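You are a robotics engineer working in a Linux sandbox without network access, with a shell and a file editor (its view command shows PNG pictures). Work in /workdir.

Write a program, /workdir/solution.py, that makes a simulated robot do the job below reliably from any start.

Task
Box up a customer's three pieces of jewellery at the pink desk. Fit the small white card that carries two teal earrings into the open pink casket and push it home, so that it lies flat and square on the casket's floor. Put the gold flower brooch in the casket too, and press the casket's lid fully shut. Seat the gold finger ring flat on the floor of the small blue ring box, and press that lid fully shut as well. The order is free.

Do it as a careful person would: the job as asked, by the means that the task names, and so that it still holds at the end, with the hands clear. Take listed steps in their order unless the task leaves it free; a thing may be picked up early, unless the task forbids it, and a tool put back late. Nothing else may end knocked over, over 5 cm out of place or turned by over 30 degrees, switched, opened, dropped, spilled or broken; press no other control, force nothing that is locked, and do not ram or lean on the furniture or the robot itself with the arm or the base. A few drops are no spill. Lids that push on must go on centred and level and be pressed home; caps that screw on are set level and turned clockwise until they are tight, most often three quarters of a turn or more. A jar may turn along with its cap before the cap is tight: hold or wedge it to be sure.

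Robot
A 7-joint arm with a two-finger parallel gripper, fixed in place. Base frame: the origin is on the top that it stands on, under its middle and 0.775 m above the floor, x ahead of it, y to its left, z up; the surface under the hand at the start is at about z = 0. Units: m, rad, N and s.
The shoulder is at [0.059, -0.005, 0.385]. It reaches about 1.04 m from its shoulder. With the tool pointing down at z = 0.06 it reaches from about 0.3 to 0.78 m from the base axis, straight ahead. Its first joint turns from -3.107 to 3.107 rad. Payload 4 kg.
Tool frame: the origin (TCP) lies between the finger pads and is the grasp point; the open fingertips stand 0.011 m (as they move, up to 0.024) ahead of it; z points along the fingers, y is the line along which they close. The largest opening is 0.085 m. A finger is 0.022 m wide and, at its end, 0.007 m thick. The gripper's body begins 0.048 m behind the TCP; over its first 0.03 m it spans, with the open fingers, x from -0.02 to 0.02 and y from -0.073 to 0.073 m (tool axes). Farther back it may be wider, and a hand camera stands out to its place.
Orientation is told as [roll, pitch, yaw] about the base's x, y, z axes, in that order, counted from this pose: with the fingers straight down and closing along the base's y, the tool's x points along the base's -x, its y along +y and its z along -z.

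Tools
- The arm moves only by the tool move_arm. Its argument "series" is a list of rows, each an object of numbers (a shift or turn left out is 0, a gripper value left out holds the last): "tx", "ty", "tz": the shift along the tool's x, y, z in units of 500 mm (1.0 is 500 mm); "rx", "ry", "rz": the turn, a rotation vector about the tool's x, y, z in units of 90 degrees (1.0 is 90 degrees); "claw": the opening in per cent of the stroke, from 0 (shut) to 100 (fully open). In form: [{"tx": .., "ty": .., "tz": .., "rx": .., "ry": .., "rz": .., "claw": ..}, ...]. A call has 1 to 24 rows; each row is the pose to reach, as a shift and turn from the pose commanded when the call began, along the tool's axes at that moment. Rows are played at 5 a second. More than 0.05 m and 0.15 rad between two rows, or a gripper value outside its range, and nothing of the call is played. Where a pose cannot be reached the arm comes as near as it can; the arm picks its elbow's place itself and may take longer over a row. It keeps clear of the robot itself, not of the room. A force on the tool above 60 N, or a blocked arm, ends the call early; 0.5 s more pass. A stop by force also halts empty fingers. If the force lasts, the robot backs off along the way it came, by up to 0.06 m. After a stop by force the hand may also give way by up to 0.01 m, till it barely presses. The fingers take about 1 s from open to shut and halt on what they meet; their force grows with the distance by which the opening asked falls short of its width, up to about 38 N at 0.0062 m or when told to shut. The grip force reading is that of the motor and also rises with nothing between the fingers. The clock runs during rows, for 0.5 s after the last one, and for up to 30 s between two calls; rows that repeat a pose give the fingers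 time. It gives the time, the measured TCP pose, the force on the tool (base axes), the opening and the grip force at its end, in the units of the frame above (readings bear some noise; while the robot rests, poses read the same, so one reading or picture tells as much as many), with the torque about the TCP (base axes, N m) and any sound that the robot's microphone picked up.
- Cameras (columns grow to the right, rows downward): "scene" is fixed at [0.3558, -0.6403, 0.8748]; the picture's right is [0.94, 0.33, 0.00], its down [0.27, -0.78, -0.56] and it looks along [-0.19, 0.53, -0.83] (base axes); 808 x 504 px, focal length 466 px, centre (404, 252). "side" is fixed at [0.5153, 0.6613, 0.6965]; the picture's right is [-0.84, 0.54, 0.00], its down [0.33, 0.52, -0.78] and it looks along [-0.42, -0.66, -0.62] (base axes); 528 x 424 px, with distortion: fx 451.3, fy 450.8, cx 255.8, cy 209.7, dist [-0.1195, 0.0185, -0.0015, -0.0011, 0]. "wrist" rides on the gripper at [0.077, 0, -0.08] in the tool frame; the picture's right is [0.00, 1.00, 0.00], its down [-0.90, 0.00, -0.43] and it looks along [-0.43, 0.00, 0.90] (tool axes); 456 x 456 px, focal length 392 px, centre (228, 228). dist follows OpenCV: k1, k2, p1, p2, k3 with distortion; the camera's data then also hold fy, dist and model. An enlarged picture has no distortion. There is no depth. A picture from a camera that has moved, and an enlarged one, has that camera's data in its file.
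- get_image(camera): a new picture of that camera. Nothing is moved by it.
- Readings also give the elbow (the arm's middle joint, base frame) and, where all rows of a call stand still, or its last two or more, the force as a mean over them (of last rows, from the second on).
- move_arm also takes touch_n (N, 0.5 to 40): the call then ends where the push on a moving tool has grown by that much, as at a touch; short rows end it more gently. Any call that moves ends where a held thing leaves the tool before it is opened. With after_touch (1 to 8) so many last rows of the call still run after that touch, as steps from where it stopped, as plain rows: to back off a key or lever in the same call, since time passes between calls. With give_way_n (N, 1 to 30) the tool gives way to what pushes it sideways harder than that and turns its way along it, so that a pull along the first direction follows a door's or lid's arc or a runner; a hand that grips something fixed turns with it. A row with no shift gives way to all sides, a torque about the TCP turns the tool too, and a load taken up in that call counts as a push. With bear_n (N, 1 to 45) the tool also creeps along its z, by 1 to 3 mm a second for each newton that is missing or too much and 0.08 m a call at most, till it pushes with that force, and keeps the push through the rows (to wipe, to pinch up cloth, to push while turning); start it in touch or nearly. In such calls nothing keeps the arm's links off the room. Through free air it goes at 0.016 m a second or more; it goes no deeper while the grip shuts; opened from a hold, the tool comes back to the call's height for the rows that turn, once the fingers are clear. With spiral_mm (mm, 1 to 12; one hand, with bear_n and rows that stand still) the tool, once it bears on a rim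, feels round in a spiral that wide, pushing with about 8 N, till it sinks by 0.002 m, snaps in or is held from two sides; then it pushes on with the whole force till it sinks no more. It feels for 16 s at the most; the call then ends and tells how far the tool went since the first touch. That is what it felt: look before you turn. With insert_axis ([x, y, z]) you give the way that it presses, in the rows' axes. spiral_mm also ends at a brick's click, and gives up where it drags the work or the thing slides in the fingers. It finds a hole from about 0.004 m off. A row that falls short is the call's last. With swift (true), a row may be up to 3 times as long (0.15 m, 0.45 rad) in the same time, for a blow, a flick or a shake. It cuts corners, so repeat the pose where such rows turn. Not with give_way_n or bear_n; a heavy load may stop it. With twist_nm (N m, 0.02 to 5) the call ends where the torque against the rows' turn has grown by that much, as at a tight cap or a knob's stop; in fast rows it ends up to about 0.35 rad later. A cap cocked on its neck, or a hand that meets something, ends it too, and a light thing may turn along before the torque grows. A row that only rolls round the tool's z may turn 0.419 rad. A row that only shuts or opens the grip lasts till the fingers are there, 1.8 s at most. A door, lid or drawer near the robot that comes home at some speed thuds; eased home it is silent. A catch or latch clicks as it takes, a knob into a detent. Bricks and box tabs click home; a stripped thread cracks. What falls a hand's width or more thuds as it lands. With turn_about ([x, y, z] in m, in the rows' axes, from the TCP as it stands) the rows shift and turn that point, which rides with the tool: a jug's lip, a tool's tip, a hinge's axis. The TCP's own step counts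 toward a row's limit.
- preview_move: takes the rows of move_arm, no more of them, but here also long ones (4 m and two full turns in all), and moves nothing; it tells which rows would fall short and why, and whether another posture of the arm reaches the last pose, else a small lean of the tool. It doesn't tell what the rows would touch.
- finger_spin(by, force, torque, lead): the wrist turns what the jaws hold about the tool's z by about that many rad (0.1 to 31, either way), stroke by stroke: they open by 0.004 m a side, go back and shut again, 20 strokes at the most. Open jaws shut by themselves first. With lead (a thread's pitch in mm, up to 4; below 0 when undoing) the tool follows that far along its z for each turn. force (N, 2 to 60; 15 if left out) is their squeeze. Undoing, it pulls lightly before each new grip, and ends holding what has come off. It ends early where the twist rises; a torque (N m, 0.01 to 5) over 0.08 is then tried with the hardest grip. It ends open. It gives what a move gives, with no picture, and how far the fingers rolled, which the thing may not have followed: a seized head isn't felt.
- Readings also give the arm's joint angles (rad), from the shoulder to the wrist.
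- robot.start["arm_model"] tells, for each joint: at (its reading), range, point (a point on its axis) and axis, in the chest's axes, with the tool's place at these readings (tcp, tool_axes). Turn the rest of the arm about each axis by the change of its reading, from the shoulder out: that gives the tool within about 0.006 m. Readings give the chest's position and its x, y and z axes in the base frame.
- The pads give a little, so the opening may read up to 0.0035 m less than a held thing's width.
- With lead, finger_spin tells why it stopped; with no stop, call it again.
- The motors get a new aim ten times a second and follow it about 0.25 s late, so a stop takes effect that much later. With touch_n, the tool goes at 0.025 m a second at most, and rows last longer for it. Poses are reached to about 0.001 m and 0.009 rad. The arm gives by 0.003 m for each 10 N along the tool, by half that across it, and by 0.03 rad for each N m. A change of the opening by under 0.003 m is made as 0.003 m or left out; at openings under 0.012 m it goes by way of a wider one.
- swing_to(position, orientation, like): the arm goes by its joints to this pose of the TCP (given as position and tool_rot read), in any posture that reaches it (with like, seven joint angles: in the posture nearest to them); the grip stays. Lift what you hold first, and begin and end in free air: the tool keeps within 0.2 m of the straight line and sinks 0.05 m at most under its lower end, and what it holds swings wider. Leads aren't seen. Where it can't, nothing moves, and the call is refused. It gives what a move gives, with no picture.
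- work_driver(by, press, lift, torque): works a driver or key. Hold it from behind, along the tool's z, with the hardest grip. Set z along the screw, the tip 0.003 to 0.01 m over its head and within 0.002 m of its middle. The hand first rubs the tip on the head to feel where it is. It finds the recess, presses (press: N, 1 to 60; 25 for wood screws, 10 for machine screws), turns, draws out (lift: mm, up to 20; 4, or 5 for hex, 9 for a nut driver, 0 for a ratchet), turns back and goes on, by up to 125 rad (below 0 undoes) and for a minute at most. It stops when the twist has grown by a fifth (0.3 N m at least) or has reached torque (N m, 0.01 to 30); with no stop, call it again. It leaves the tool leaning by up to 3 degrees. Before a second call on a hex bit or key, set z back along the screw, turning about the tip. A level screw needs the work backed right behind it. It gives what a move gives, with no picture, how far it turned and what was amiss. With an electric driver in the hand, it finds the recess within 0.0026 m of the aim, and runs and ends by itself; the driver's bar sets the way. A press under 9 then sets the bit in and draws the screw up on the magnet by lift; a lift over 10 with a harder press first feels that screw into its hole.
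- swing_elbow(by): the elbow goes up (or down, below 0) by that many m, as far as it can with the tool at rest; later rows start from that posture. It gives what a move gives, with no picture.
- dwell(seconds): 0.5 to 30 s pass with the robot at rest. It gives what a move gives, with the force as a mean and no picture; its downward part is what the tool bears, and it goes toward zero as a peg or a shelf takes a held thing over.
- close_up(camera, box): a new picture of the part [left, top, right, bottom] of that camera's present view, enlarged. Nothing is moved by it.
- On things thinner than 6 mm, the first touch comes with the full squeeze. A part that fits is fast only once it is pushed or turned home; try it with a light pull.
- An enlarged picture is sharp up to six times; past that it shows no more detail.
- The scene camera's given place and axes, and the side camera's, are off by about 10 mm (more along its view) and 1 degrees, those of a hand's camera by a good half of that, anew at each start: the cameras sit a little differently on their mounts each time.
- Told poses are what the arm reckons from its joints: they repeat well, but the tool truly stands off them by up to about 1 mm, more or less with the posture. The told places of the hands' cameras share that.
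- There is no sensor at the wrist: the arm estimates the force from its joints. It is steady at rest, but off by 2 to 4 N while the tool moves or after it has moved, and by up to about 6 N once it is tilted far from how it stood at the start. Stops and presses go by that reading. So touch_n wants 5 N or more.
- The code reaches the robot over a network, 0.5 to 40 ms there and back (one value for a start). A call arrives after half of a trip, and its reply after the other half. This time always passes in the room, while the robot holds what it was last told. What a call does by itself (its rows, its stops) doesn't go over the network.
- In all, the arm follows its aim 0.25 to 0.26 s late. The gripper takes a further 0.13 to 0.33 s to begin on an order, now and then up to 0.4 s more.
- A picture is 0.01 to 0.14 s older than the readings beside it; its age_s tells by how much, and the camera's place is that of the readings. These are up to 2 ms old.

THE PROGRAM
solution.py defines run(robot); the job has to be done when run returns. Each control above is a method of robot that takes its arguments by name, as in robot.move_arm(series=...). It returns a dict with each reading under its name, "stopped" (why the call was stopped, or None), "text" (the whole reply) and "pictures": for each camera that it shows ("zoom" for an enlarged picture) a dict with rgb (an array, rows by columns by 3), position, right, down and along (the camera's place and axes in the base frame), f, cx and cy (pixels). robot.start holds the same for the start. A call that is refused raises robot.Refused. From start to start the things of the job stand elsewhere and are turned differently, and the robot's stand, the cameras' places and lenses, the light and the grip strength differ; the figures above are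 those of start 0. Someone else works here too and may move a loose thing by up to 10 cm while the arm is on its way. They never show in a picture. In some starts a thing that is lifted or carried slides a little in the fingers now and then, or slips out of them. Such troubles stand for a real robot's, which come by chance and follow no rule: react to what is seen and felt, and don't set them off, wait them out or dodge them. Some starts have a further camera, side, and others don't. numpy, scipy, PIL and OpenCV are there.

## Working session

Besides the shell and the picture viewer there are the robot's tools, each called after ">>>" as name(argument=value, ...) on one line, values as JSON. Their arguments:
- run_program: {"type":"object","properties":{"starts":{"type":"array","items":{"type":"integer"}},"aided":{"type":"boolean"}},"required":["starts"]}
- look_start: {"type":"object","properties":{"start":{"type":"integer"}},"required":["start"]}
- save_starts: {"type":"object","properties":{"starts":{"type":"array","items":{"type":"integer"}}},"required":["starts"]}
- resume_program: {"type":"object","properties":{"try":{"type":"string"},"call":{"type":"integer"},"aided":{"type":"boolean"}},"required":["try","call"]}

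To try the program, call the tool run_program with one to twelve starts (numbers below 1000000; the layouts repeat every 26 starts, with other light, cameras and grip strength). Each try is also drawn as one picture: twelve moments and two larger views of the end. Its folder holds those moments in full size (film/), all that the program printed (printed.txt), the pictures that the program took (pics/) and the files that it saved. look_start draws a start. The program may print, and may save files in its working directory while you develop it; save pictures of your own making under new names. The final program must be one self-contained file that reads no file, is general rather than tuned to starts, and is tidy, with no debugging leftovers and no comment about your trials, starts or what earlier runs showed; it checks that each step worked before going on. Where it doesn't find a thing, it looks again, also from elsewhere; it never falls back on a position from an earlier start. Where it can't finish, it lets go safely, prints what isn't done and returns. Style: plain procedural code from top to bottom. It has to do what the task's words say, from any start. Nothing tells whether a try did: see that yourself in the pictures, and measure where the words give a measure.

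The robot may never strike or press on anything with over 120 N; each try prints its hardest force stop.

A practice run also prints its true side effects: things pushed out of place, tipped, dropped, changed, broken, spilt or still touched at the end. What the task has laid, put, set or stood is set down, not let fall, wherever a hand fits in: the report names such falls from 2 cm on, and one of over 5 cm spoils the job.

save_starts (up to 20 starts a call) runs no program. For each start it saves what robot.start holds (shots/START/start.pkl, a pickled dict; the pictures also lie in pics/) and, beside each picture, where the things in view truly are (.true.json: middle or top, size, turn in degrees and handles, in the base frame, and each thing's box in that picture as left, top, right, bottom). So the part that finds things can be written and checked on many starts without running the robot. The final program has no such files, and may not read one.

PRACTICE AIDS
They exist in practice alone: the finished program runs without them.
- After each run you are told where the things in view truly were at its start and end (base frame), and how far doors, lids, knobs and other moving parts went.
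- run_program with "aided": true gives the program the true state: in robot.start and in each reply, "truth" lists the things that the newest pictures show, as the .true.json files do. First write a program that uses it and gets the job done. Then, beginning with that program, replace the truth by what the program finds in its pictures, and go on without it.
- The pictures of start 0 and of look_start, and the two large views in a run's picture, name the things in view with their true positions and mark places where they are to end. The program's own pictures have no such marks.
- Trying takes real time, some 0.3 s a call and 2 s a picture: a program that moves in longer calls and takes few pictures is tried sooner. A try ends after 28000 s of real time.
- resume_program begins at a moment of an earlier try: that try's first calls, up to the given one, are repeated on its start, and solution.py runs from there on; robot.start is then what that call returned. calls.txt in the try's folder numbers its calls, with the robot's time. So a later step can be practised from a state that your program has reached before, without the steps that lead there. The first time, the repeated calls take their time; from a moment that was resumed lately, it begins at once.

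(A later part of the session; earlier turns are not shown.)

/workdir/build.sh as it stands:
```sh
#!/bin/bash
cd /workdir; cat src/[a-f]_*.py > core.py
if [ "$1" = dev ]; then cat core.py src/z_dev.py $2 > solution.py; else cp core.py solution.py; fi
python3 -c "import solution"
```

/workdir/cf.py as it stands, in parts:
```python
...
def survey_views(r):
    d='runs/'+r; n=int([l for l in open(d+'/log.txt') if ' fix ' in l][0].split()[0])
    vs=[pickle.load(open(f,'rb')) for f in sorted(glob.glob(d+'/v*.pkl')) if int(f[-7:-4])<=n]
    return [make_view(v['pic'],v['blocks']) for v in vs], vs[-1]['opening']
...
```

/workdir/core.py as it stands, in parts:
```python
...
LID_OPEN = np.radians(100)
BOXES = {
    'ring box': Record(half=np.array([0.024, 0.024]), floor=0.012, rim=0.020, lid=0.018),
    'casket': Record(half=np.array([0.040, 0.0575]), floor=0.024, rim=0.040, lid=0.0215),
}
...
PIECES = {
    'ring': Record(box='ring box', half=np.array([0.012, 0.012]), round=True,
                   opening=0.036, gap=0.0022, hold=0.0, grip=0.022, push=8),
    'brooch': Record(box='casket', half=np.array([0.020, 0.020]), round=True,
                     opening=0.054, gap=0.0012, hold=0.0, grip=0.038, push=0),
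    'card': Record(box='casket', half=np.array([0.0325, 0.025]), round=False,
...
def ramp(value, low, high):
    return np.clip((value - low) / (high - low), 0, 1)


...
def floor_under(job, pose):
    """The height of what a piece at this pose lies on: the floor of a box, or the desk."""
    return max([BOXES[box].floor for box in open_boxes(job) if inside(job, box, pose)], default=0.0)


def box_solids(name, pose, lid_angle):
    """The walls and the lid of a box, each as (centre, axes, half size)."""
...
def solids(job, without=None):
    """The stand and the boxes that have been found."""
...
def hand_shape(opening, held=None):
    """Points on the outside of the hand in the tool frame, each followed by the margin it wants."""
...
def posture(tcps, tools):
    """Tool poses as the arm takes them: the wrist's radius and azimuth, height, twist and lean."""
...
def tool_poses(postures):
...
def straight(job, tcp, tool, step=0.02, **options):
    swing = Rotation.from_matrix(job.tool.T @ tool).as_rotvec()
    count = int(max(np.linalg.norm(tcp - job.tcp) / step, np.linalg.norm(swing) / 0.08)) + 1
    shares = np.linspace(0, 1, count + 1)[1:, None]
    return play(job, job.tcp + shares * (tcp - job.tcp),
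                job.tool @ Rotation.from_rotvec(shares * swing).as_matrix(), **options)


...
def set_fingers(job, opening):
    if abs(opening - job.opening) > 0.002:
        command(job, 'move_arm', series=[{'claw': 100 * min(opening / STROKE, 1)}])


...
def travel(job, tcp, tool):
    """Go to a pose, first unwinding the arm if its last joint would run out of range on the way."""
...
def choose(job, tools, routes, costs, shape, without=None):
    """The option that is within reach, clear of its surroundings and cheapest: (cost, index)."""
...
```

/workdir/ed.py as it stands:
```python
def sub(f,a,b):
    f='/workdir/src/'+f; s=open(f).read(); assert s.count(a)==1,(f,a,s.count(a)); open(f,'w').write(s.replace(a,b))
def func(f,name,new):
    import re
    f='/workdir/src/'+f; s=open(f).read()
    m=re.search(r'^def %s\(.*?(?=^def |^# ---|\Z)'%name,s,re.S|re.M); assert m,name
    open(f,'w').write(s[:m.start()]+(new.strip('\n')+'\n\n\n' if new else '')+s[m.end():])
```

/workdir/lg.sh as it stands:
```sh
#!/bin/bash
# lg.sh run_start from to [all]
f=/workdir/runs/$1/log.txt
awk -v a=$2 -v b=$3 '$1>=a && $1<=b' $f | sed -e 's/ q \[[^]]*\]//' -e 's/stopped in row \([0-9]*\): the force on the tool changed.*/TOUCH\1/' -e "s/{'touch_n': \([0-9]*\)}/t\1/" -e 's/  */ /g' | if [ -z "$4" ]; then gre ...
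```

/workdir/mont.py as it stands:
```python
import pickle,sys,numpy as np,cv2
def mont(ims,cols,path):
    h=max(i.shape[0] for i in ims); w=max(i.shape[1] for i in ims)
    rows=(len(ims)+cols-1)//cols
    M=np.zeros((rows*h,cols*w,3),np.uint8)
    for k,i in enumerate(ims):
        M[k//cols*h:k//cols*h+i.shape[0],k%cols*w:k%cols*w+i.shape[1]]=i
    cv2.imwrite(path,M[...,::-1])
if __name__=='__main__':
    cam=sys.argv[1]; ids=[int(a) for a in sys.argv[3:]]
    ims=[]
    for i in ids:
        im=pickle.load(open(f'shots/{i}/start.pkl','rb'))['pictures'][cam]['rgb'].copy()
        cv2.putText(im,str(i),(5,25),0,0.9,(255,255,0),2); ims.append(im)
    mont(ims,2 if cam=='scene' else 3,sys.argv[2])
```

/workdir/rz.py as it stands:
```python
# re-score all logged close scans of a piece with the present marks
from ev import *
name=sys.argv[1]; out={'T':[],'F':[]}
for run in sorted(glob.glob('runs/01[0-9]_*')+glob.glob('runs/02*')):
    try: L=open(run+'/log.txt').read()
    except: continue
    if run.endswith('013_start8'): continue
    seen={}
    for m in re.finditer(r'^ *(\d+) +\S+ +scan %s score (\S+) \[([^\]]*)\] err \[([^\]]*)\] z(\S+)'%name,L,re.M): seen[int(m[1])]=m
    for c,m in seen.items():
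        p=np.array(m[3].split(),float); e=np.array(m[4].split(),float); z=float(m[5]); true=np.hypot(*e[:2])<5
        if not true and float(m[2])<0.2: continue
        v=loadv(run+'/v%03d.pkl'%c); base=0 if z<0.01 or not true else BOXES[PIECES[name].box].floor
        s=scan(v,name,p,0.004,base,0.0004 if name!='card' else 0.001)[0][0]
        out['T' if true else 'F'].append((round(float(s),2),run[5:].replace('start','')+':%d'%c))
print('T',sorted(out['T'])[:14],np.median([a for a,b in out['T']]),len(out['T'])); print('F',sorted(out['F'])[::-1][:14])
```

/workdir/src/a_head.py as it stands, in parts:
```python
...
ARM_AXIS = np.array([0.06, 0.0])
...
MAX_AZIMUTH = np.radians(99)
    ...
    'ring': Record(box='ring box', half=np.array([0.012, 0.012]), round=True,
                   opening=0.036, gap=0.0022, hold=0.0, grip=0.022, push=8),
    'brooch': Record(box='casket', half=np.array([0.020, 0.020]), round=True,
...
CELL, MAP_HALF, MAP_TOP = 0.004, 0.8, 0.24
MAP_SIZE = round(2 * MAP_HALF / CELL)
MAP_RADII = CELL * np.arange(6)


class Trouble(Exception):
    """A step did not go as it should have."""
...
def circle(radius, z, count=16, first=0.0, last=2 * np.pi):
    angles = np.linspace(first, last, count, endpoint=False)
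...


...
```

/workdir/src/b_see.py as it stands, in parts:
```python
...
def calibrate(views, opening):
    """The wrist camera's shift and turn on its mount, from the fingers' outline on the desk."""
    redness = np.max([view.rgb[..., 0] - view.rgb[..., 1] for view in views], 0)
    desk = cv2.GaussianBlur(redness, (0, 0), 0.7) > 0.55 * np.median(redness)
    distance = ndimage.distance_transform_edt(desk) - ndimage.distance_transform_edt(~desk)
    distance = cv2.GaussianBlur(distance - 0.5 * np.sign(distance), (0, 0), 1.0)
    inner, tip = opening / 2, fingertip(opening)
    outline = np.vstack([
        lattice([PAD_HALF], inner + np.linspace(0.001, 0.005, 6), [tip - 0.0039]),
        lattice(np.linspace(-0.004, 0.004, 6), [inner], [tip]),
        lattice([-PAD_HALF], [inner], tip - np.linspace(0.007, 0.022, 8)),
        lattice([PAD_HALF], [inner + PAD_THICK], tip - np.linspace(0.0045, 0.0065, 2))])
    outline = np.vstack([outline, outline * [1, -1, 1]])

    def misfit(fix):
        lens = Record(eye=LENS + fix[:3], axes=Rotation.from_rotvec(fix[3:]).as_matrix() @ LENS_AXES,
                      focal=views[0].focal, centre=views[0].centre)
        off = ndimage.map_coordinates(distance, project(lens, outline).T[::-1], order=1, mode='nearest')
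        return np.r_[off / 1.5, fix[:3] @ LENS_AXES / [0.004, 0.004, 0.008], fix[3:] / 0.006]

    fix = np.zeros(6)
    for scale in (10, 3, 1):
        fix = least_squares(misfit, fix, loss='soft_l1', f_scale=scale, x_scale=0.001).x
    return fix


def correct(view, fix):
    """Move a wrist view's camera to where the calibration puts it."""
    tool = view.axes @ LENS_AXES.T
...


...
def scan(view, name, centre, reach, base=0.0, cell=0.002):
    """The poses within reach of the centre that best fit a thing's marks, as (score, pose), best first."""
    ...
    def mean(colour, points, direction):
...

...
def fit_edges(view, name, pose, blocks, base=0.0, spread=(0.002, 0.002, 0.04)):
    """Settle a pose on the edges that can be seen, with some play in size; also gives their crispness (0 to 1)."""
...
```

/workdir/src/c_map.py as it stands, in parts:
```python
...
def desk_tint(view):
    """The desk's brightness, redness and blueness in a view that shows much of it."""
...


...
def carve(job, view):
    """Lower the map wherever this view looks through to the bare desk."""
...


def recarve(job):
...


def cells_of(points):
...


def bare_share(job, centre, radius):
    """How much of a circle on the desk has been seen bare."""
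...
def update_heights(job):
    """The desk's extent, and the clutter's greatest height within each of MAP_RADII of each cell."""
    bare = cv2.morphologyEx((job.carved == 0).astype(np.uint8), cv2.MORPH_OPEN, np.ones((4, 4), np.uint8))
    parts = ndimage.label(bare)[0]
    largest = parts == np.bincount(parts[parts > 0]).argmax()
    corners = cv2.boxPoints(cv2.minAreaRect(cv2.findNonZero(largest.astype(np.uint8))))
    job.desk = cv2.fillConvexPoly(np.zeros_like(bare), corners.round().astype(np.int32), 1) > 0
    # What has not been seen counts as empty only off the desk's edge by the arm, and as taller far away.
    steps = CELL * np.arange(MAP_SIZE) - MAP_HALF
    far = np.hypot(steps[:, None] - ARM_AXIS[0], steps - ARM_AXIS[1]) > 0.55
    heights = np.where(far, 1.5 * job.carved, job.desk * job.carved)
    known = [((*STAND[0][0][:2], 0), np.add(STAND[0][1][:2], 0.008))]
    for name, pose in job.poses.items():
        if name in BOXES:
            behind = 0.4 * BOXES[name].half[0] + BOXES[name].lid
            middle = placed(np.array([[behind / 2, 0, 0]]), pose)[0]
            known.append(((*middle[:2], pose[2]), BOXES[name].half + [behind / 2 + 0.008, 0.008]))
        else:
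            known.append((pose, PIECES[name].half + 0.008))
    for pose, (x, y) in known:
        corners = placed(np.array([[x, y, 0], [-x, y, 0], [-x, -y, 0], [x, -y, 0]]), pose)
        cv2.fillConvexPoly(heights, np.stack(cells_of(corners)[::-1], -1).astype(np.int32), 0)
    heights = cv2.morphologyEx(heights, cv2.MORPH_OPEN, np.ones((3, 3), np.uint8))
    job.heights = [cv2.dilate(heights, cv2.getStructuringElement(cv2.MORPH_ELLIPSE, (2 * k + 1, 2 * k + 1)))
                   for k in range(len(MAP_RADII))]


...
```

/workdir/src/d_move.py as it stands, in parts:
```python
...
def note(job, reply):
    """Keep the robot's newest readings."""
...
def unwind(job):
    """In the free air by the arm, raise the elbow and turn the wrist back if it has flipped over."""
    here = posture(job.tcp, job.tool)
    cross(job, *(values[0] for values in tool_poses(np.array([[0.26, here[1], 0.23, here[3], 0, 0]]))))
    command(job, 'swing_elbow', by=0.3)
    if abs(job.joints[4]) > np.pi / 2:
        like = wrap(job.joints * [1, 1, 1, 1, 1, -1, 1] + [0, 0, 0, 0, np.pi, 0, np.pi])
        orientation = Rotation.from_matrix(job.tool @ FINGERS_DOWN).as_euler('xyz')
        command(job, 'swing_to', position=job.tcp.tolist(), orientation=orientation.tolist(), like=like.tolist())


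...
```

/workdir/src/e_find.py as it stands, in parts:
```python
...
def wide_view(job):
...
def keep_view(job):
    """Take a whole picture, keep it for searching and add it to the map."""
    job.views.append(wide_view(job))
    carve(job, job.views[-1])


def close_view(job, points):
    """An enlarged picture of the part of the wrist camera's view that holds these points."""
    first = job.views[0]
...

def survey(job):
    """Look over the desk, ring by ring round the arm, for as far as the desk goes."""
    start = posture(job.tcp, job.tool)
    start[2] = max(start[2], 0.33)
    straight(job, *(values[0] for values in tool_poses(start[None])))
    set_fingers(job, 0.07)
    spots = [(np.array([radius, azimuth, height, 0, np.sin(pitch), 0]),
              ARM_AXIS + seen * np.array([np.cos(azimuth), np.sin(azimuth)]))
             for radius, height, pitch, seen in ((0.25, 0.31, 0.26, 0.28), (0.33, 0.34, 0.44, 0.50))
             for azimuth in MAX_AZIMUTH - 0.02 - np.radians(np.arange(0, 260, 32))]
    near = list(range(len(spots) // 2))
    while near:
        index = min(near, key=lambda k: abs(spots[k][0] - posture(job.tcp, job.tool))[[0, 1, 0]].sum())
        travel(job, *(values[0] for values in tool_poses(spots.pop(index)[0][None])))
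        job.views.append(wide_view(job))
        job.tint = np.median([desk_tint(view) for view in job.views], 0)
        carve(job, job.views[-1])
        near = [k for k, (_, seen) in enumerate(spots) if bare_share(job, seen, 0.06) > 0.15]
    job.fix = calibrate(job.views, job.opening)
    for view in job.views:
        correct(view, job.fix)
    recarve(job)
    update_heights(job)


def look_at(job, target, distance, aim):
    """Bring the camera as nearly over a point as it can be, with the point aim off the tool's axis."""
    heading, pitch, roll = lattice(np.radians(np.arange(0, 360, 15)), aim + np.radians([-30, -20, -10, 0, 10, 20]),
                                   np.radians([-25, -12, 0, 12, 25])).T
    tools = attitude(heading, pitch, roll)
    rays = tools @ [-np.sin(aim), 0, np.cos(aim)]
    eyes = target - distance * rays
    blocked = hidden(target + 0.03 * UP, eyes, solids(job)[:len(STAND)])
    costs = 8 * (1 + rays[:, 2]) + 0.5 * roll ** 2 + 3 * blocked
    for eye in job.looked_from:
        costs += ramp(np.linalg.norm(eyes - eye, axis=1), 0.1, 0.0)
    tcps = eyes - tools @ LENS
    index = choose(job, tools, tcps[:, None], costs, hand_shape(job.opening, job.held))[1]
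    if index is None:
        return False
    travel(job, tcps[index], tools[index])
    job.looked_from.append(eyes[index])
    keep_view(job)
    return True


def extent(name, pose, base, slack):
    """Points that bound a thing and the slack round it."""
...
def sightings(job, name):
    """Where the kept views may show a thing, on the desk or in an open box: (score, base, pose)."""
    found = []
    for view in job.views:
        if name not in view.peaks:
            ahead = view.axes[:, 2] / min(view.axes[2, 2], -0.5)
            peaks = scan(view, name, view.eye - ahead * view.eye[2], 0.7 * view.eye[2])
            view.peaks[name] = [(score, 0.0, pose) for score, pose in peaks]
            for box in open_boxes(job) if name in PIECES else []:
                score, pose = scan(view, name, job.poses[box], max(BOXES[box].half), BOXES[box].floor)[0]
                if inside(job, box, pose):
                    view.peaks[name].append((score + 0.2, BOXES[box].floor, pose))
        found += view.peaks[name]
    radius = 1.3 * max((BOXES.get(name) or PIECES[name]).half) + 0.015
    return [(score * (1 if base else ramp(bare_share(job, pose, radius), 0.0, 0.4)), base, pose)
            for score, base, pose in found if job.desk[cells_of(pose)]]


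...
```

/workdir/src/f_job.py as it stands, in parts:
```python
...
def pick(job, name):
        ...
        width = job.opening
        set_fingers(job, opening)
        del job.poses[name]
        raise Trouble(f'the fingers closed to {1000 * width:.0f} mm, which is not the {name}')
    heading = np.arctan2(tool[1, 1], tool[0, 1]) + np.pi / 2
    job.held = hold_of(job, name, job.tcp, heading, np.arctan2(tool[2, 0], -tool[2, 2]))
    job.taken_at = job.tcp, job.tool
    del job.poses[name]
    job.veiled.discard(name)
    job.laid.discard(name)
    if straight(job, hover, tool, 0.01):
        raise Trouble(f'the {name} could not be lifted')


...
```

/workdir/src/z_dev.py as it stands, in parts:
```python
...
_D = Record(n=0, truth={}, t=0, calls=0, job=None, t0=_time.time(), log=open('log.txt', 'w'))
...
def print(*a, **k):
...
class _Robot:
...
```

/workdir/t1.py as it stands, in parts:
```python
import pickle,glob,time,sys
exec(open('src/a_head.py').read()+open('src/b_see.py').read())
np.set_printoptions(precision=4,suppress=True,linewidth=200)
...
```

```bash
cd /workdir && python3 - <<'EOF'
from ed import *
sub('a_head.py', "opening=0.036, gap=0.0022", "opening=0.036, gap=0.0008")
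sub('b_see.py', """        fix = least_squares(misfit, fix, loss='soft_l1', f_scale=scale, x_scale=0.001).x
    return fix""", """        fix = least_squares(misfit, fix, loss='soft_l1', f_scale=scale, x_scale=0.001).x
    if desk[:len(desk) // 2].mean() < 0.95 or np.percentile(abs(misfit(fix)), 80) > 1:
        raise Trouble('the fingers did not stand out against the desk')
    return fix""")
func('e_find.py','survey','''
def survey(job):
    """Look over the desk, in two rings round the arm, for as far as the desk goes."""
    start = posture(job.tcp, job.tool)
    start[2] = max(start[2], 0.33)
    straight(job, *(values[0] for values in tool_poses(start[None])))
    set_fingers(job, 0.07)
    spots = [(np.array([radius, azimuth, height, 0, np.sin(pitch), 0]),
              ARM_AXIS + seen * np.array([np.cos(azimuth), np.sin(azimuth)]), around)
             for radius, height, pitch, seen, around in ((0.25, 0.31, 0.26, 0.28, 0.12), (0.33, 0.34, 0.44, 0.50, 0.06))
             for azimuth in MAX_AZIMUTH - 0.02 - np.radians(np.arange(0, 260, 32))]
    near = list(range(len(spots) // 2))
    while near:
        index = min(near, key=lambda k: abs(spots[k][0] - posture(job.tcp, job.tool))[[0, 1, 0]].sum())
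        travel(job, *(values[0] for values in tool_poses(spots.pop(index)[0][None])))
        job.views.append(wide_view(job))
        job.tint = np.median([desk_tint(view) for view in job.views], 0)
        carve(job, job.views[-1])
        near = [k for k, (_, seen, around) in enumerate(spots)
                if max(bare_share(job, seen, 0.06), bare_share(job, seen, around)) > 0.12]
    job.fix = calibrate(job.views, job.opening)
    for view in job.views:
        correct(view, job.fix)
    recarve(job)
    update_heights(job)
''')
sub('c_map.py', """    parts = ndimage.label(bare)[0]
    largest = parts == np.bincount(parts[parts > 0]).argmax()
""", """    parts = ndimage.label(cv2.dilate(bare, np.ones((5, 5), np.uint8)))[0] * bare
    largest = parts == np.bincount(parts[parts > 0]).argmax()
""")
sub('e_find.py', """            for score, base, pose in found if job.desk[cells_of(pose)]]""",
"""            for score, base, pose in found if job.desk[cells_of(circle(0.04, 0) + pose)].any()]""")
sub('e_find.py', """    job.views.append(wide_view(job))
    carve(job, job.views[-1])


def close""", """    job.views.append(wide_view(job))
    carve(job, job.views[-1])
    del job.views[:-MAX_VIEWS]


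def close""")
sub('a_head.py', "MAP_RADII = CELL * np.arange(6)\n", "MAP_RADII = CELL * np.arange(6)\nMAX_VIEWS = 40\n")
sub('f_job.py', """    job.veiled.discard(name)
    job.laid.discard(name)
""", """    job.veiled.discard(name)
    job.laid.discard(name)
    for view in job.views:
        view.peaks[name] = []
""")
EOF
./build.sh dev; sed -i 's/m=pickle.load(open(run+.\/map.pkl.,.rb.))/import os; m=pickle.load(open(run+"\/map.pkl","rb")) if os.path.exists(run+"\/map.pkl") else pickle.load(open(sorted(glob.glob(run+"\/v*.pkl"))[20],"rb"))/' ev.py; python3 ev.py 013 011 010; python3 - <<'EOF'
import os; os.chdir('/workdir')
import sys; sys.path.insert(0,'.')
from cf import *
for r in sorted(glob.glob('runs/01[013]*')):
    v,op=survey_views(r[5:])
    try: print(r,len(v),calibrate(v,op).round(4))
    except Trouble as t: print(r,t)
EOF
```

```text
013_start0 n=8 | ring 0.91 0.00 / 0.62(0.76, -0.2) | ooch 1.02 0.98 / 0.10 | card 0.97 0.96 / 0.21 | sket 1.21 0.60 / 0.85(0.3, -0.14) |  box 1.01 0.84 / 0.39
013_start3 n=10 | ring 1.19 1.11 / 0.78(0.54, 0.14) | ooch 0.94 0.93 / 0.13 | card 0.91 0.00 / 0.26 | sket 1.20 0.72 / 0.84(0.3, -0.14) |  box 1.04 0.92 / 0.33
013_start4 n=9 | ring 1.00 1.00 / 0.86(0.33, -0.25) | ooch 1.05 1.03 / 0.31 | card 0.97 0.96 / 0.17 | sket 1.36 1.20 / 0.66(0.17, -0.26) |  box 1.07 1.02 / 0.53(0.14, -0.45)
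013_start6 n=9 | ring 1.26 1.12 / 0.72(0.34, -0.3) | ooch 1.03 0.41 / 0.29 | card 0.85 0.84 / 0.33 | sket 1.40 1.35 / 0.70(0.13, -0.3) |  box 1.05 0.90 / 0.55(0.14, -0.46)
013_start7 n=9 | ring 1.29 1.19 / 0.83(0.33, -0.26) | ooch 1.01 0.96 / 0.28 | card 0.95 0.93 / 0.17 | sket 1.30 1.22 / 0.60(0.17, -0.26) |  box 1.18 1.06 / 0.49(0.14, -0.48)
013_start8 n=2 | ring 1.21 1.16 / 0.28 | ooch 0.00 0.00 / 0.00 | card 0.88 0.12 / 0.10 | sket 0.00 0.00 / 0.56(0.3, -0.14) |  box 0.31 0.00 / 0.00
011_start1 n=9 | ring 1.21 1.13 / 0.68(0.33, -0.25) | ooch 1.00 0.99 / 0.33 | card 0.79 0.75 / 0.23 | sket 1.29 1.25 / 0.76(0.17, -0.26) |  box 0.85 0.63 / 0.54(0.14, -0.45)
011_start2 n=10 | ring 1.14 1.07 / 0.62(0.11, 0.28) | ooch 1.02 0.98 / 0.13 | card 0.90 0.90 / 0.21 | sket 1.14 0.54 / 0.94(0.3, -0.14) |  box 0.97 0.89 / 0.39
011_start25 n=9 | ring 1.08 1.00 / 0.73(0.54, 0.15) | ooch 0.99 0.99 / 0.13 | card 0.94 0.91 / 0.22 | sket 1.16 0.72 / 0.56(0.29, -0.14) |  box 0.90 0.86 / 0.32
011_start5 n=12 | ring 1.18 0.52 / 0.66(0.76, -0.2) | ooch 1.03 1.02 / 0.16 | card 0.92 0.90 / 0.21 | sket 1.21 1.00 / 0.88(0.3, -0.14) |  box 0.95 0.74 / 0.41(0.43, -0.22)
010_start1 n=8 | ring 1.17 1.10 / 0.67(0.33, -0.25) | ooch 1.03 1.00 / 0.33 | card 0.78 0.77 / 0.25 | sket 1.29 1.27 / 0.78(0.17, -0.27) |  box 0.82 0.71 / 0.54(0.14, -0.46)
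010_start14 n=10 | ring 1.27 1.19 / 0.72(0.76, -0.2) | ooch 1.06 1.04 / 0.22 | card 0.95 0.86 / 0.22 | sket 1.33 0.68 / 1.00(0.3, -0.14) |  box 0.52 0.37 / 0.45(0.43, -0.21)
010_start19 n=11 | ring 1.15 1.10 / 0.64(0.53, 0.11) | ooch 1.00 0.98 / 0.16 | card 0.94 0.92 / 0.22 | sket 1.10 0.78 / 0.99(0.3, -0.13) |  box 0.91 0.79 / 0.39
010_start2 n=5 | ring 1.17 1.02 / 0.50(0.42, -0.21) | ooch 0.01 0.00 / 0.09 | card 0.95 0.91 / 0.09 | sket 1.15 0.00 / 0.91(0.3, -0.14) |  box 0.93 0.90 / 0.23
010_start23 n=6 | ring 1.14 1.01 / 0.90(-0.05, 0.41) | ooch 1.01 0.97 / 0.14 | card 0.96 0.90 / 0.33 | sket 1.33 1.32 / 0.61(0.1, 0.31) |  box 0.92 0.90 / 0.46(0.21, 0.43)
010_start5 n=12 | ring 1.02 0.66 / 0.78(0.76, -0.2) | ooch 1.01 1.01 / 0.15 | card 0.91 0.90 / 0.21 | sket 1.21 0.92 / 0.93(0.3, -0.14) |  box 0.93 0.77 / 0.42(0.43, -0.22)
runs/010_start1 8 [ 0.0035 -0.0008 -0.007  -0.0031  0.0004  0.006 ]
runs/010_start14 10 [-0.0017 -0.0024 -0.0006 -0.0051 -0.0002  0.009 ]
runs/010_start19 11 [ 0.0018 -0.0029  0.0015  0.0048  0.0007 -0.0074]
runs/010_start2 the fingers did not stand out against the desk
runs/010_start23 6 [ 0.0031 -0.0014  0.0032  0.0031  0.0007 -0.0046]
runs/010_start5 12 [-0.0052 -0.0042  0.0141  0.0045  0.0008 -0.0057]
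runs/011_start1 9 [ 0.0035 -0.0008 -0.007  -0.0029  0.0005  0.0057]
runs/011_start2 10 [ 0.0032 -0.0011 -0.0048  0.0047  0.0005 -0.0084]
runs/011_start25 9 [-0.0058 -0.0064  0.001  -0.003  -0.0005  0.0059]
runs/011_start5 12 [-0.0052 -0.0041  0.0141  0.0045  0.0007 -0.0047]
runs/013_start0 8 [-0.0029  0.0023  0.0027 -0.0051 -0.0003  0.0027]
runs/013_start3 10 [-0.0006 -0.0045  0.0021 -0.0023  0.0003  0.003 ]
runs/013_start4 9 [ 0.0049  0.001  -0.0062  0.0019  0.0004 -0.0027]
runs/013_start6 9 [ 0.0045  0.0005 -0.0029  0.0005  0.0008 -0.0002]
runs/013_start7 9 [-0.0077 -0.0077  0.01   -0.0032 -0.0005  0.0086]
runs/013_start8 the fingers did not stand out against the desk
```

```bash
cd /workdir && python3 - <<'EOF'
from ed import *
sub('b_see.py', """    if desk[:len(desk) // 2].mean() < 0.95 or np.percentile(abs(misfit(fix)), 80) > 1:
""", """    print(np.sqrt(np.mean(misfit(fix) ** 2)).round(2), abs(misfit(fix)).max().round(2), end=' ')
    if False:
""")
EOF
./build.sh dev; python3 - <<'EOF'
import os; os.chdir('/workdir')
import sys; sys.path.insert(0,'.')
from cf import *
for r in sorted(glob.glob('runs/01[013]*')):
    v,op=survey_views(r[5:])
    f=calibrate(v,op); print(r,len(v),end='  | ')
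    for n in (1,2,3,4):
        g=calibrate(v[:n],op); print('d%.1f'%(1000*np.linalg.norm((g-f)[:3])),end=' | ')
    print()
EOF
```

```text
0.27 0.99 runs/010_start1 8  | 3.06 9.11 d16.3 | 3.6 15.64 d6.2 | 0.29 1.03 d0.4 | 0.34 1.46 d0.3 | 
0.3 1.5 runs/010_start14 10  | 0.44 1.57 d0.4 | 0.38 1.6 d0.1 | 0.36 2.02 d0.4 | 0.36 2.13 d0.5 | 
0.33 1.23 runs/010_start19 11  | 1.97 8.04 d3.7 | 2.45 8.14 d7.0 | 2.58 13.26 d2.0 | 2.54 13.47 d1.5 | 
0.33 1.28 runs/010_start2 5  | 1.84 6.68 d10.8 | 1.78 6.94 d11.5 | 1.48 4.27 d18.7 | 0.44 1.98 d0.7 | 
0.39 1.25 runs/010_start23 6  | 7.11 22.34 d12.3 | 0.83 4.56 d0.2 | 0.93 4.67 d0.1 | 0.37 1.27 d0.1 | 
0.41 1.87 runs/010_start5 12  | 3.73 9.77 d18.4 | 2.34 8.11 d4.7 | 1.58 5.96 d2.9 | 0.4 1.86 d0.3 | 
0.28 0.98 runs/011_start1 9  | 3.72 11.78 d4.5 | 2.93 9.63 d37.0 | 0.3 1.04 d0.4 | 0.34 1.47 d0.3 | 
0.33 1.39 runs/011_start2 10  | 1.81 6.52 d10.9 | 1.76 6.77 d11.5 | 0.37 1.18 d0.5 | 0.51 2.09 d0.7 | 
0.38 1.59 runs/011_start25 9  | 1.92 5.81 d6.2 | 2.16 7.26 d5.0 | 0.37 1.56 d0.2 | 5.66 17.49 d13.4 | 
0.4 1.88 runs/011_start5 12  | 3.73 9.77 d18.4 | 2.23 7.4 d4.3 | 1.37 5.11 d1.5 | 0.51 1.82 d0.5 | 
0.25 0.84 runs/013_start0 8  | 2.08 8.66 d13.4 | 1.88 5.88 d13.2 | 1.24 5.93 d1.1 | 0.31 1.17 d0.5 | 
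0.27 1.12 runs/013_start3 10  | 0.38 1.13 d1.0 | 0.4 1.12 d0.7 | 0.31 1.1 d0.4 | 0.27 1.12 d0.1 | 
0.23 0.97 runs/013_start4 9  | 1.43 6.0 d1.4 | 1.73 7.39 d1.7 | 0.92 4.43 d2.6 | 0.25 0.94 d0.2 | 
0.19 0.71 runs/013_start6 9  | 1.91 6.84 d4.4 | 1.73 7.3 d1.8 | 1.37 5.72 d1.5 | 0.22 0.72 d0.1 | 
0.44 1.93 runs/013_start7 9  | 1.42 7.75 d0.4 | 0.49 1.97 d0.3 | 0.47 1.87 d0.2 | 0.45 1.94 d0.0 | 
1.77 5.97 runs/013_start8 2  | 1.84 5.3 d1.1 | 1.77 5.97 d0.0 | 1.77 5.97 d0.0 | 1.77 5.97 d0.0 | 
```

```bash
cd /workdir && python3 - <<'EOF'
from ed import *
sub('b_see.py', """    print(np.sqrt(np.mean(misfit(fix) ** 2)).round(2), abs(misfit(fix)).max().round(2), end=' ')
    if False:
""", """    if np.mean(misfit(fix) ** 2) > 0.8:
""")
sub('e_find.py', """    spots = [(np.array([radius, azimuth, height, 0, np.sin""", """    twist = 0.6 if job.views else 0.0
    spots = [(np.array([radius, azimuth, height, twist, np.sin""")
sub('e_find.py', """    index = choose(job, tools, tcps[:, None], costs, hand_shape(job.opening, job.held))[1]
    if index is None:
        return False""", """    cost, index = choose(job, tools, tcps[:, None], costs, hand_shape(job.opening, job.held))
    if cost > 8:
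        return False""")
func('e_find.py','confirm','''
def confirm(job, name, pose, base):
    """Look closely for a thing near a pose from where the camera is, and note where it lies."""
    slack = 0.045 if name == 'casket' else 0.02
    view = close_view(job, extent(name, pose, base, slack))
    cell = 0.0004 if name in PIECES and PIECES[name].round else 0.001
    score, pose = scan(view, name, pose, slack, base, cell)[0]
    if name in PIECES and floor_under(job, pose) != base:
        base = floor_under(job, pose)
        score, pose = scan(view, name, pose, slack / 2, base, cell)[0]
    crisp = 1.0
    if name == 'card' and score >= 0.65:
        pose = fit_edges(view, name, pose, view.blocks + solids(job), base)[0]
    elif name in BOXES and score >= 0.65:
        pose, crisp = fit_edges(view, name, pose, view.blocks + box_solids(name, pose, LID_OPEN))
    if score < 0.65 or crisp < 0.5:
        return False
    job.poses[name] = pose
    job.last_seen[name] = base, pose
    update_heights(job)
    return True
''')
sub('e_find.py', """    return [(score * (1 if base else ramp(bare_share(job, pose, radius), 0.0, 0.4)), base, pose)
            for score, base, pose in found if job.desk[cells_of(circle(0.04, 0) + pose)].any()]""",
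"""    return [(score * (1 if base else ramp(bare_share(job, pose, radius), 0.0, 0.4)), base, pose)
            for score, base, pose in found
            if job.desk[cells_of(circle(0.04, 0) + pose)].any() and np.linalg.norm(pose[:2] - ARM_AXIS) < 0.68]""")
EOF
./build.sh dev; ./lg.sh 013_start0 508 526 a | cut -c1-140; grep -n " swin " runs/013_start0/log.txt | sed -n '/^[0-9]*:5[12][0-9]/p' | cut -c1-200; grep -h -A1 "scan casket" runs/01[13]*/log.txt | grep "edges casket" | awk '{print $6}' | sort | tr '\n' ' '; grep -A3 ">> unwind" runs/013*/log.txt | cut -c1-220 | head -40
```

```text
508 780.8 move 18 [0.4032 0.0168 0.2502] w 0.0 F [ 0.5 0.4 -0.6] 
509 781.5 move 1 [0.4036 0.0124 0.2327] w 0.0 F [-0.2 -0.4 0.3] 
511 781.5 scan card score 0.14 [ 0.4234 -0.0602 5.7596] err [ 216.4 309.8 -125. ] z0.005
511 781.5 choose 0.01 own 0.00 crowd [0.] head 255 pitch 17 roll -0 r 0.264 az 8 tw -113
512 783.1 move 4 [ 0.2961 -0.0516 0.2611] w 0.0 F [-0.1 -0.4 0. ] 
513 783.8 move 1 [ 0.2977 -0.052 0.2608] w 0.0 F [-0.6 -1.2 0.3] 
514 783.8 choose 0.05 own 0.00 crowd [0.] head 45 pitch 17 roll -0 r 0.263 az 99 tw -54
515 789.3 move 23 [0.0833 0.3243 0.2611] w 0.0 F [ 2.6 -0.4 0.5] 
516 790.0 move 1 [0.0843 0.3245 0.2608] w 0.0 F [ 1.1 -0.4 0.5] 
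517 790.0 choose 0.00 own 0.00 crowd [0.] head 30 pitch 17 roll -0 r 0.295 az 79 tw -49
518 791.8 move 4 [0.1978 0.3338 0.2602] w 0.0 F [-0.1 0.6 -0.8] 
519 792.5 move 1 [0.1967 0.3356 0.2612] w 0.0 F [ 0.7 -0.7 -0.1] 
520 792.5 choose 0.14 own 0.00 crowd [0.] head 150 pitch 17 roll -0 r 0.249 az 43 tw 107
520 792.5 >> unwind
521 794.1 move 4 [0.11 0.2551 0.23 ] w 0.0 F [ 0.7 -0.5 1. ] 
522 795.2 swin 0 {'by': 0.3} [0.1096 0.2555 0.2295] w 0.0 F [ 0.5 -0.9 0.2] 
523 796.5 swin 0 {'by': 0.3} [0.1096 0.2555 0.2295] w 0.0 F [-0.3 -0.7 0.1] 
523 796.5 PRINT pack: swing_to was refused: it found no way there; nothing moved
523 796.5 >> back_off
523 796.5 >> find card
523 796.5 choose 0.01 own 0.00 crowd [0.] head -45 pitch 15 roll -0 r 0.255 az 12 tw -57
524 799.5 move 12 [ 0.3641 -0.0048 0.2342] w 0.0 F [-0.1 0.2 0. ] 
525 800.2 move 1 [ 0.3658 -0.0026 0.2332] w 0.0 F [-0.3 -0.2 -0.8] 
614:522 795.2     swin 0 {'by': 0.3} [0.1096 0.2555 0.2295] w 0.0 F [ 0.5 -0.9  0.2] q [ 0.72  0.28 -0.79  2.33 -2.8  -0.64  1.91]  
615:523 796.5     swin 0 {'by': 0.3} [0.1096 0.2555 0.2295] w 0.0 F [-0.3 -0.7  0.1] q [ 0.94  0.23 -0.51  2.33 -2.94 -0.61  2.07]  
0.24 0.29 0.33 0.33 0.37 0.39 0.45 0.49 0.54 0.54 0.58 0.58 0.66 0.78 0.78 0.79 0.80 0.80 0.81 0.82 0.82 0.84 0.86 0.86 0.86 runs/013_start0/log.txt:282 427.2 >> unwind
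runs/013_start0/log.txt-283 429.3     move 5  [ 0.3069 -0.0833  0.2307] w 0.02 F [ 0.4 -0.3 -0.8] q [-0.73  0.22 -0.46  2.33  0.17  0.62 -0.67]  
runs/013_start0/log.txt-284 430.1     swin 0 {'by': 0.3} [ 0.3068 -0.0832  0.2302] w 0.02 F [ 0.1 -0.4 -1. ] q [-0.73  0.23 -0.46  2.33  0.17  0.62 -0.67]  
runs/013_start0/log.txt-285 435.4     move 24  [0.239  0.2214 0.1328] w 0.02 F [-0.1 -1.8  0.5] q [ 0.88  0.66 -0.22  2.13  0.42  0.7  -2.41]  
--
runs/013_start0/log.txt:520 792.5 >> unwind
runs/013_start0/log.txt-521 794.1     move 4  [0.11   0.2551 0.23  ] w 0.0 F [ 0.7 -0.5  1. ] q [ 0.59  0.33 -0.96  2.33 -2.68 -0.66  1.78]  
runs/013_start0/log.txt-522 795.2     swin 0 {'by': 0.3} [0.1096 0.2555 0.2295] w 0.0 F [ 0.5 -0.9  0.2] q [ 0.72  0.28 -0.79  2.33 -2.8  -0.64  1.91]  
runs/013_start0/log.txt-523 796.5     swin 0 {'by': 0.3} [0.1096 0.2555 0.2295] w 0.0 F [-0.3 -0.7  0.1] q [ 0.94  0.23 -0.51  2.33 -2.94 -0.61  2.07]  
--
runs/013_start0/log.txt:554 837.3 >> unwind
runs/013_start0/log.txt-555 838.9     move 4  [0.2965 0.1087 0.2298] w 0.0 F [ 0.4 -1.2  0.3] q [ 0.07  0.22 -0.42  2.33 -2.98 -0.62  0.93]  
runs/013_start0/log.txt-556 839.7     swin 0 {'by': 0.3} [0.2964 0.1083 0.2299] w 0.0 F [ 0.6 -0.8  0.1] q [ 0.06  0.22 -0.42  2.33 -2.99 -0.62  0.94]  
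runs/013_start0/log.txt-557 854.5     swin 0 {'position': [0.2964, 0.1083, 0.2299], 'orientation': [0.0030000000000000027, 0.0, 1.5380000000000003], 'like': [0.06499999999999995, 0.22299999999999986, -0.4209999999999998,
--
runs/013_start8/log.txt: 21  21.9 >> unwind
runs/013_start8/log.txt- 22  23.2     move 2  [ 0.3182 -0.0755  0.2801] w 0.0705 F [ 0.2  0.2 -2.3] q [-0.34  0.15 -0.38  2.21  0.39  0.9  -2.13]  
runs/013_start8/log.txt- 23  24.3     move 3  [ 0.3204 -0.0112  0.2802] w 0.0705 F [-1.1 -1.9 -1.6] q [-0.42  0.09 -0.4   2.24  0.05  0.82 -1.85]  
runs/013_start8/log.txt- 24  25.2     move 2  [ 0.3198 -0.01    0.2297] w 0.0705 F [ 1.6  0.  -0.9] q [-0.38  0.22 -0.38  2.33  0.13  0.61 -1.93]  
--
runs/013_start8/log.txt:493 669.2 >> unwind
runs/013_start8/log.txt-494 671.0     move 3  [ 0.3141 -0.0687  0.1998] w 0.0388 F [-0.4 -1.5 -2.5] q [-0.23  0.36 -0.31  2.35  0.61  0.63  0.9 ]  
runs/013_start8/log.txt-495 672.1     move 3  [ 0.3198 -0.0176  0.2303] w 0.0388 F [-0.9 -0.3 -0.8] q [-0.51  0.24 -0.52  2.33  0.21  0.62  1.33]  
runs/013_start8/log.txt-496 672.9     move 1  [ 0.3194 -0.017   0.2297] w 0.0388 F [-0.2  0.4 -0.3] q [-0.52  0.23 -0.52  2.33  0.2   0.61  1.34]  
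--
runs/013_start8/log.txt:547 731.8 >> unwind
runs/013_start8/log.txt-548 732.9     move 1  [ 0.3015 -0.3529  0.2204] w 0.0445 F [ 0.3  0.6 -2.9] q [-0.5   0.42  0.26  2.22  0.93  0.33 -2.18]  
runs/013_start8/log.txt-549 734.6     move 6  [ 0.2568 -0.1693  0.2309] w 0.0445 F [-0.6  0.5 -2.3] q [-0.98  0.2  -0.3   2.34  0.11  0.61 -1.46]  
runs/013_start8/log.txt-550 735.4     swin 0 {'by': 0.3} [ 0.257  -0.1696  0.2307] w 0.0445 F [-0.7  0.7 -2.1] q [-0.98  0.21 -0.3   2.33  0.1   0.61 -1.45]  
```

```bash
cd /workdir && python3 - <<'EOF'
from ed import *
sub('d_move.py', "np.array([[0.26, here[1], 0.23, here[3], 0, 0]])", "np.array([[0.26, here[1], 0.26, here[3], 0.34, 0]])")
EOF
cat > t7.py <<'EOF'

def run(robot):
    r=_Robot(robot)
    job = Record(robot=r, fix=np.zeros(6), views=[], poses={}, last_seen={}, held=None, looked_from=[], tried=[],
                 veiled=set(), laid=set(), box_slid=False, lids={name: LID_OPEN for name in BOXES}, heights=[])
    _D.job=job
    note(job, robot.start); recarve(job)
    try: unwind(job)
    except Trouble as t: print(t)
    print(job.joints, _D.t)
EOF
./build.sh dev t7.py
```

```text
(no output)
```

>>> resume_program(try="013_start0", call=520)

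```text
start 0: the program ran to its end; ended at 806 s after 4 calls; force stops 0; side effects: none; picture: runs/014_start0/film.png
truly, at the start (base frame, m): drop earring card middle [0.207, -0.37, 0.005], turned 5.0 degrees; pink trinket casket top [0.283, -0.099, 0.024], turned -45.0 degrees; flower brooch middle [0.211, 0.271, 0.005], turned 106.0 degrees; pink trinket casket lid middle [0.327, -0.055, 0.078], turned to 100.0 degrees (shut 0.0, open 100.0); finger ring middle [0.306, -0.464, 0.003], turned -99.0 degrees; blue ring box top [0.403, -0.191, 0.012], turned -135.0 degrees; blue ring box lid middle [0.431, -0.219, 0.043], turned to 100.0 degrees (shut 0.0, open 100.0); owl picture tile middle [0.509, -0.306, 0.14], turned -138.0 degrees; rose picture tile middle [0.586, -0.229, 0.14], turned -127.0 degrees; cash register seven key middle [0.53, -0.403, 0.155], slid to -0.0 (shut 0.0, open 0.003); church picture tile middle [0.431, -0.384, 0.14], turned -133.0 degrees; cash register four key middle [0.5, -0.433, 0.142], slid to -0.0 (shut 0.0, open 0.003); cash register eight key middle [0.559, -0.433, 0.155], slid to -0.0 (shut 0.0, open 0.003); lace box lid middle [0.492, -0.306, 0.082], turned -133.0 degrees; cash register five key middle [0.529, -0.462, 0.142], slid to -0.0 (shut 0.0, open 0.003); cash register one key middle [0.47, -0.463, 0.129], slid to -0.0 (shut 0.0, open 0.003)
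truly, at the end (base frame, m): drop earring card middle [0.207, -0.37, 0.005], turned 5.0 degrees; pink trinket casket top [0.283, -0.099, 0.024], turned -45.0 degrees; flower brooch middle [0.26, -0.074, 0.029], turned -18.0 degrees; pink trinket casket lid middle [0.327, -0.055, 0.078], turned to 100.0 degrees (shut 0.0, open 100.0); finger ring middle [0.404, -0.191, 0.015], turned -105.0 degrees; blue ring box top [0.404, -0.19, 0.012], turned -136.0 degrees; blue ring box lid middle [0.403, -0.19, 0.033], turned to -0.0 degrees (shut 0.0, open 100.0); gold hair clip middle [0.122, 0.27, 0.006], turned -61.0 degrees; nail varnish middle [0.375, 0.17, 0.04], turned -137.0 degrees; nail varnish middle [0.399, 0.194, 0.04], turned -133.0 degrees; nail varnish middle [0.424, 0.219, 0.04], turned -133.0 degrees; lattice basket middle [0.424, 0.194, 0.061], turned -135.0 degrees; nail varnish middle [0.448, 0.243, 0.04], turned -135.0 degrees; nail varnish middle [0.401, 0.146, 0.04], turned -135.0 degrees; nail varnish middle [0.425, 0.17, 0.04], turned -133.0 degrees; nail varnish middle [0.449, 0.193, 0.04], turned -135.0 degrees
truly, parts that move: pink trinket casket lid turns from 0 (shut) to 100 (open) degrees: 100 at the start, 100 to 100 on the way, 100 at the end; blue ring box lid turns from 0 (shut) to 100 (open) degrees: 100 at the start, -0 to 100 on the way, -0 at the end; cash register seven key slides from 0 (shut) to 3 (open) mm: -0 at the start, -0 to -0 on the way, -0 at the end; cash register four key slides from 0 (shut) to 3 (open) mm: -0 at the start, -0 to -0 on the way, -0 at the end; cash register eight key slides from 0 (shut) to 3 (open) mm: -0 at the start, -0 to -0 on the way, -0 at the end; cash register five key slides from 0 (shut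) to 3 (open) mm: -0 at the start, -0 to -0 on the way, -0 at the end; cash register one key slides from 0 (shut) to 3 (open) mm: -0 at the start, -0 to -0 on the way, -0 at the end; card terminal ok key slides from 0 (shut) to 3 (open) mm: -0 at the start, -0 to -0 on the way, -0 at the end
[4] [ 0.908  0.206 -0.534  2.306  0.363  0.33  -1.216] 806.2
```

```bash
cd /workdir && ./build.sh dev
rm -rf runs/013_start0/pics runs/013_start8/pics; df -h /workdir | tail -1
```

```text
/dev/vda        252G  3.4G   78G   5% /
```

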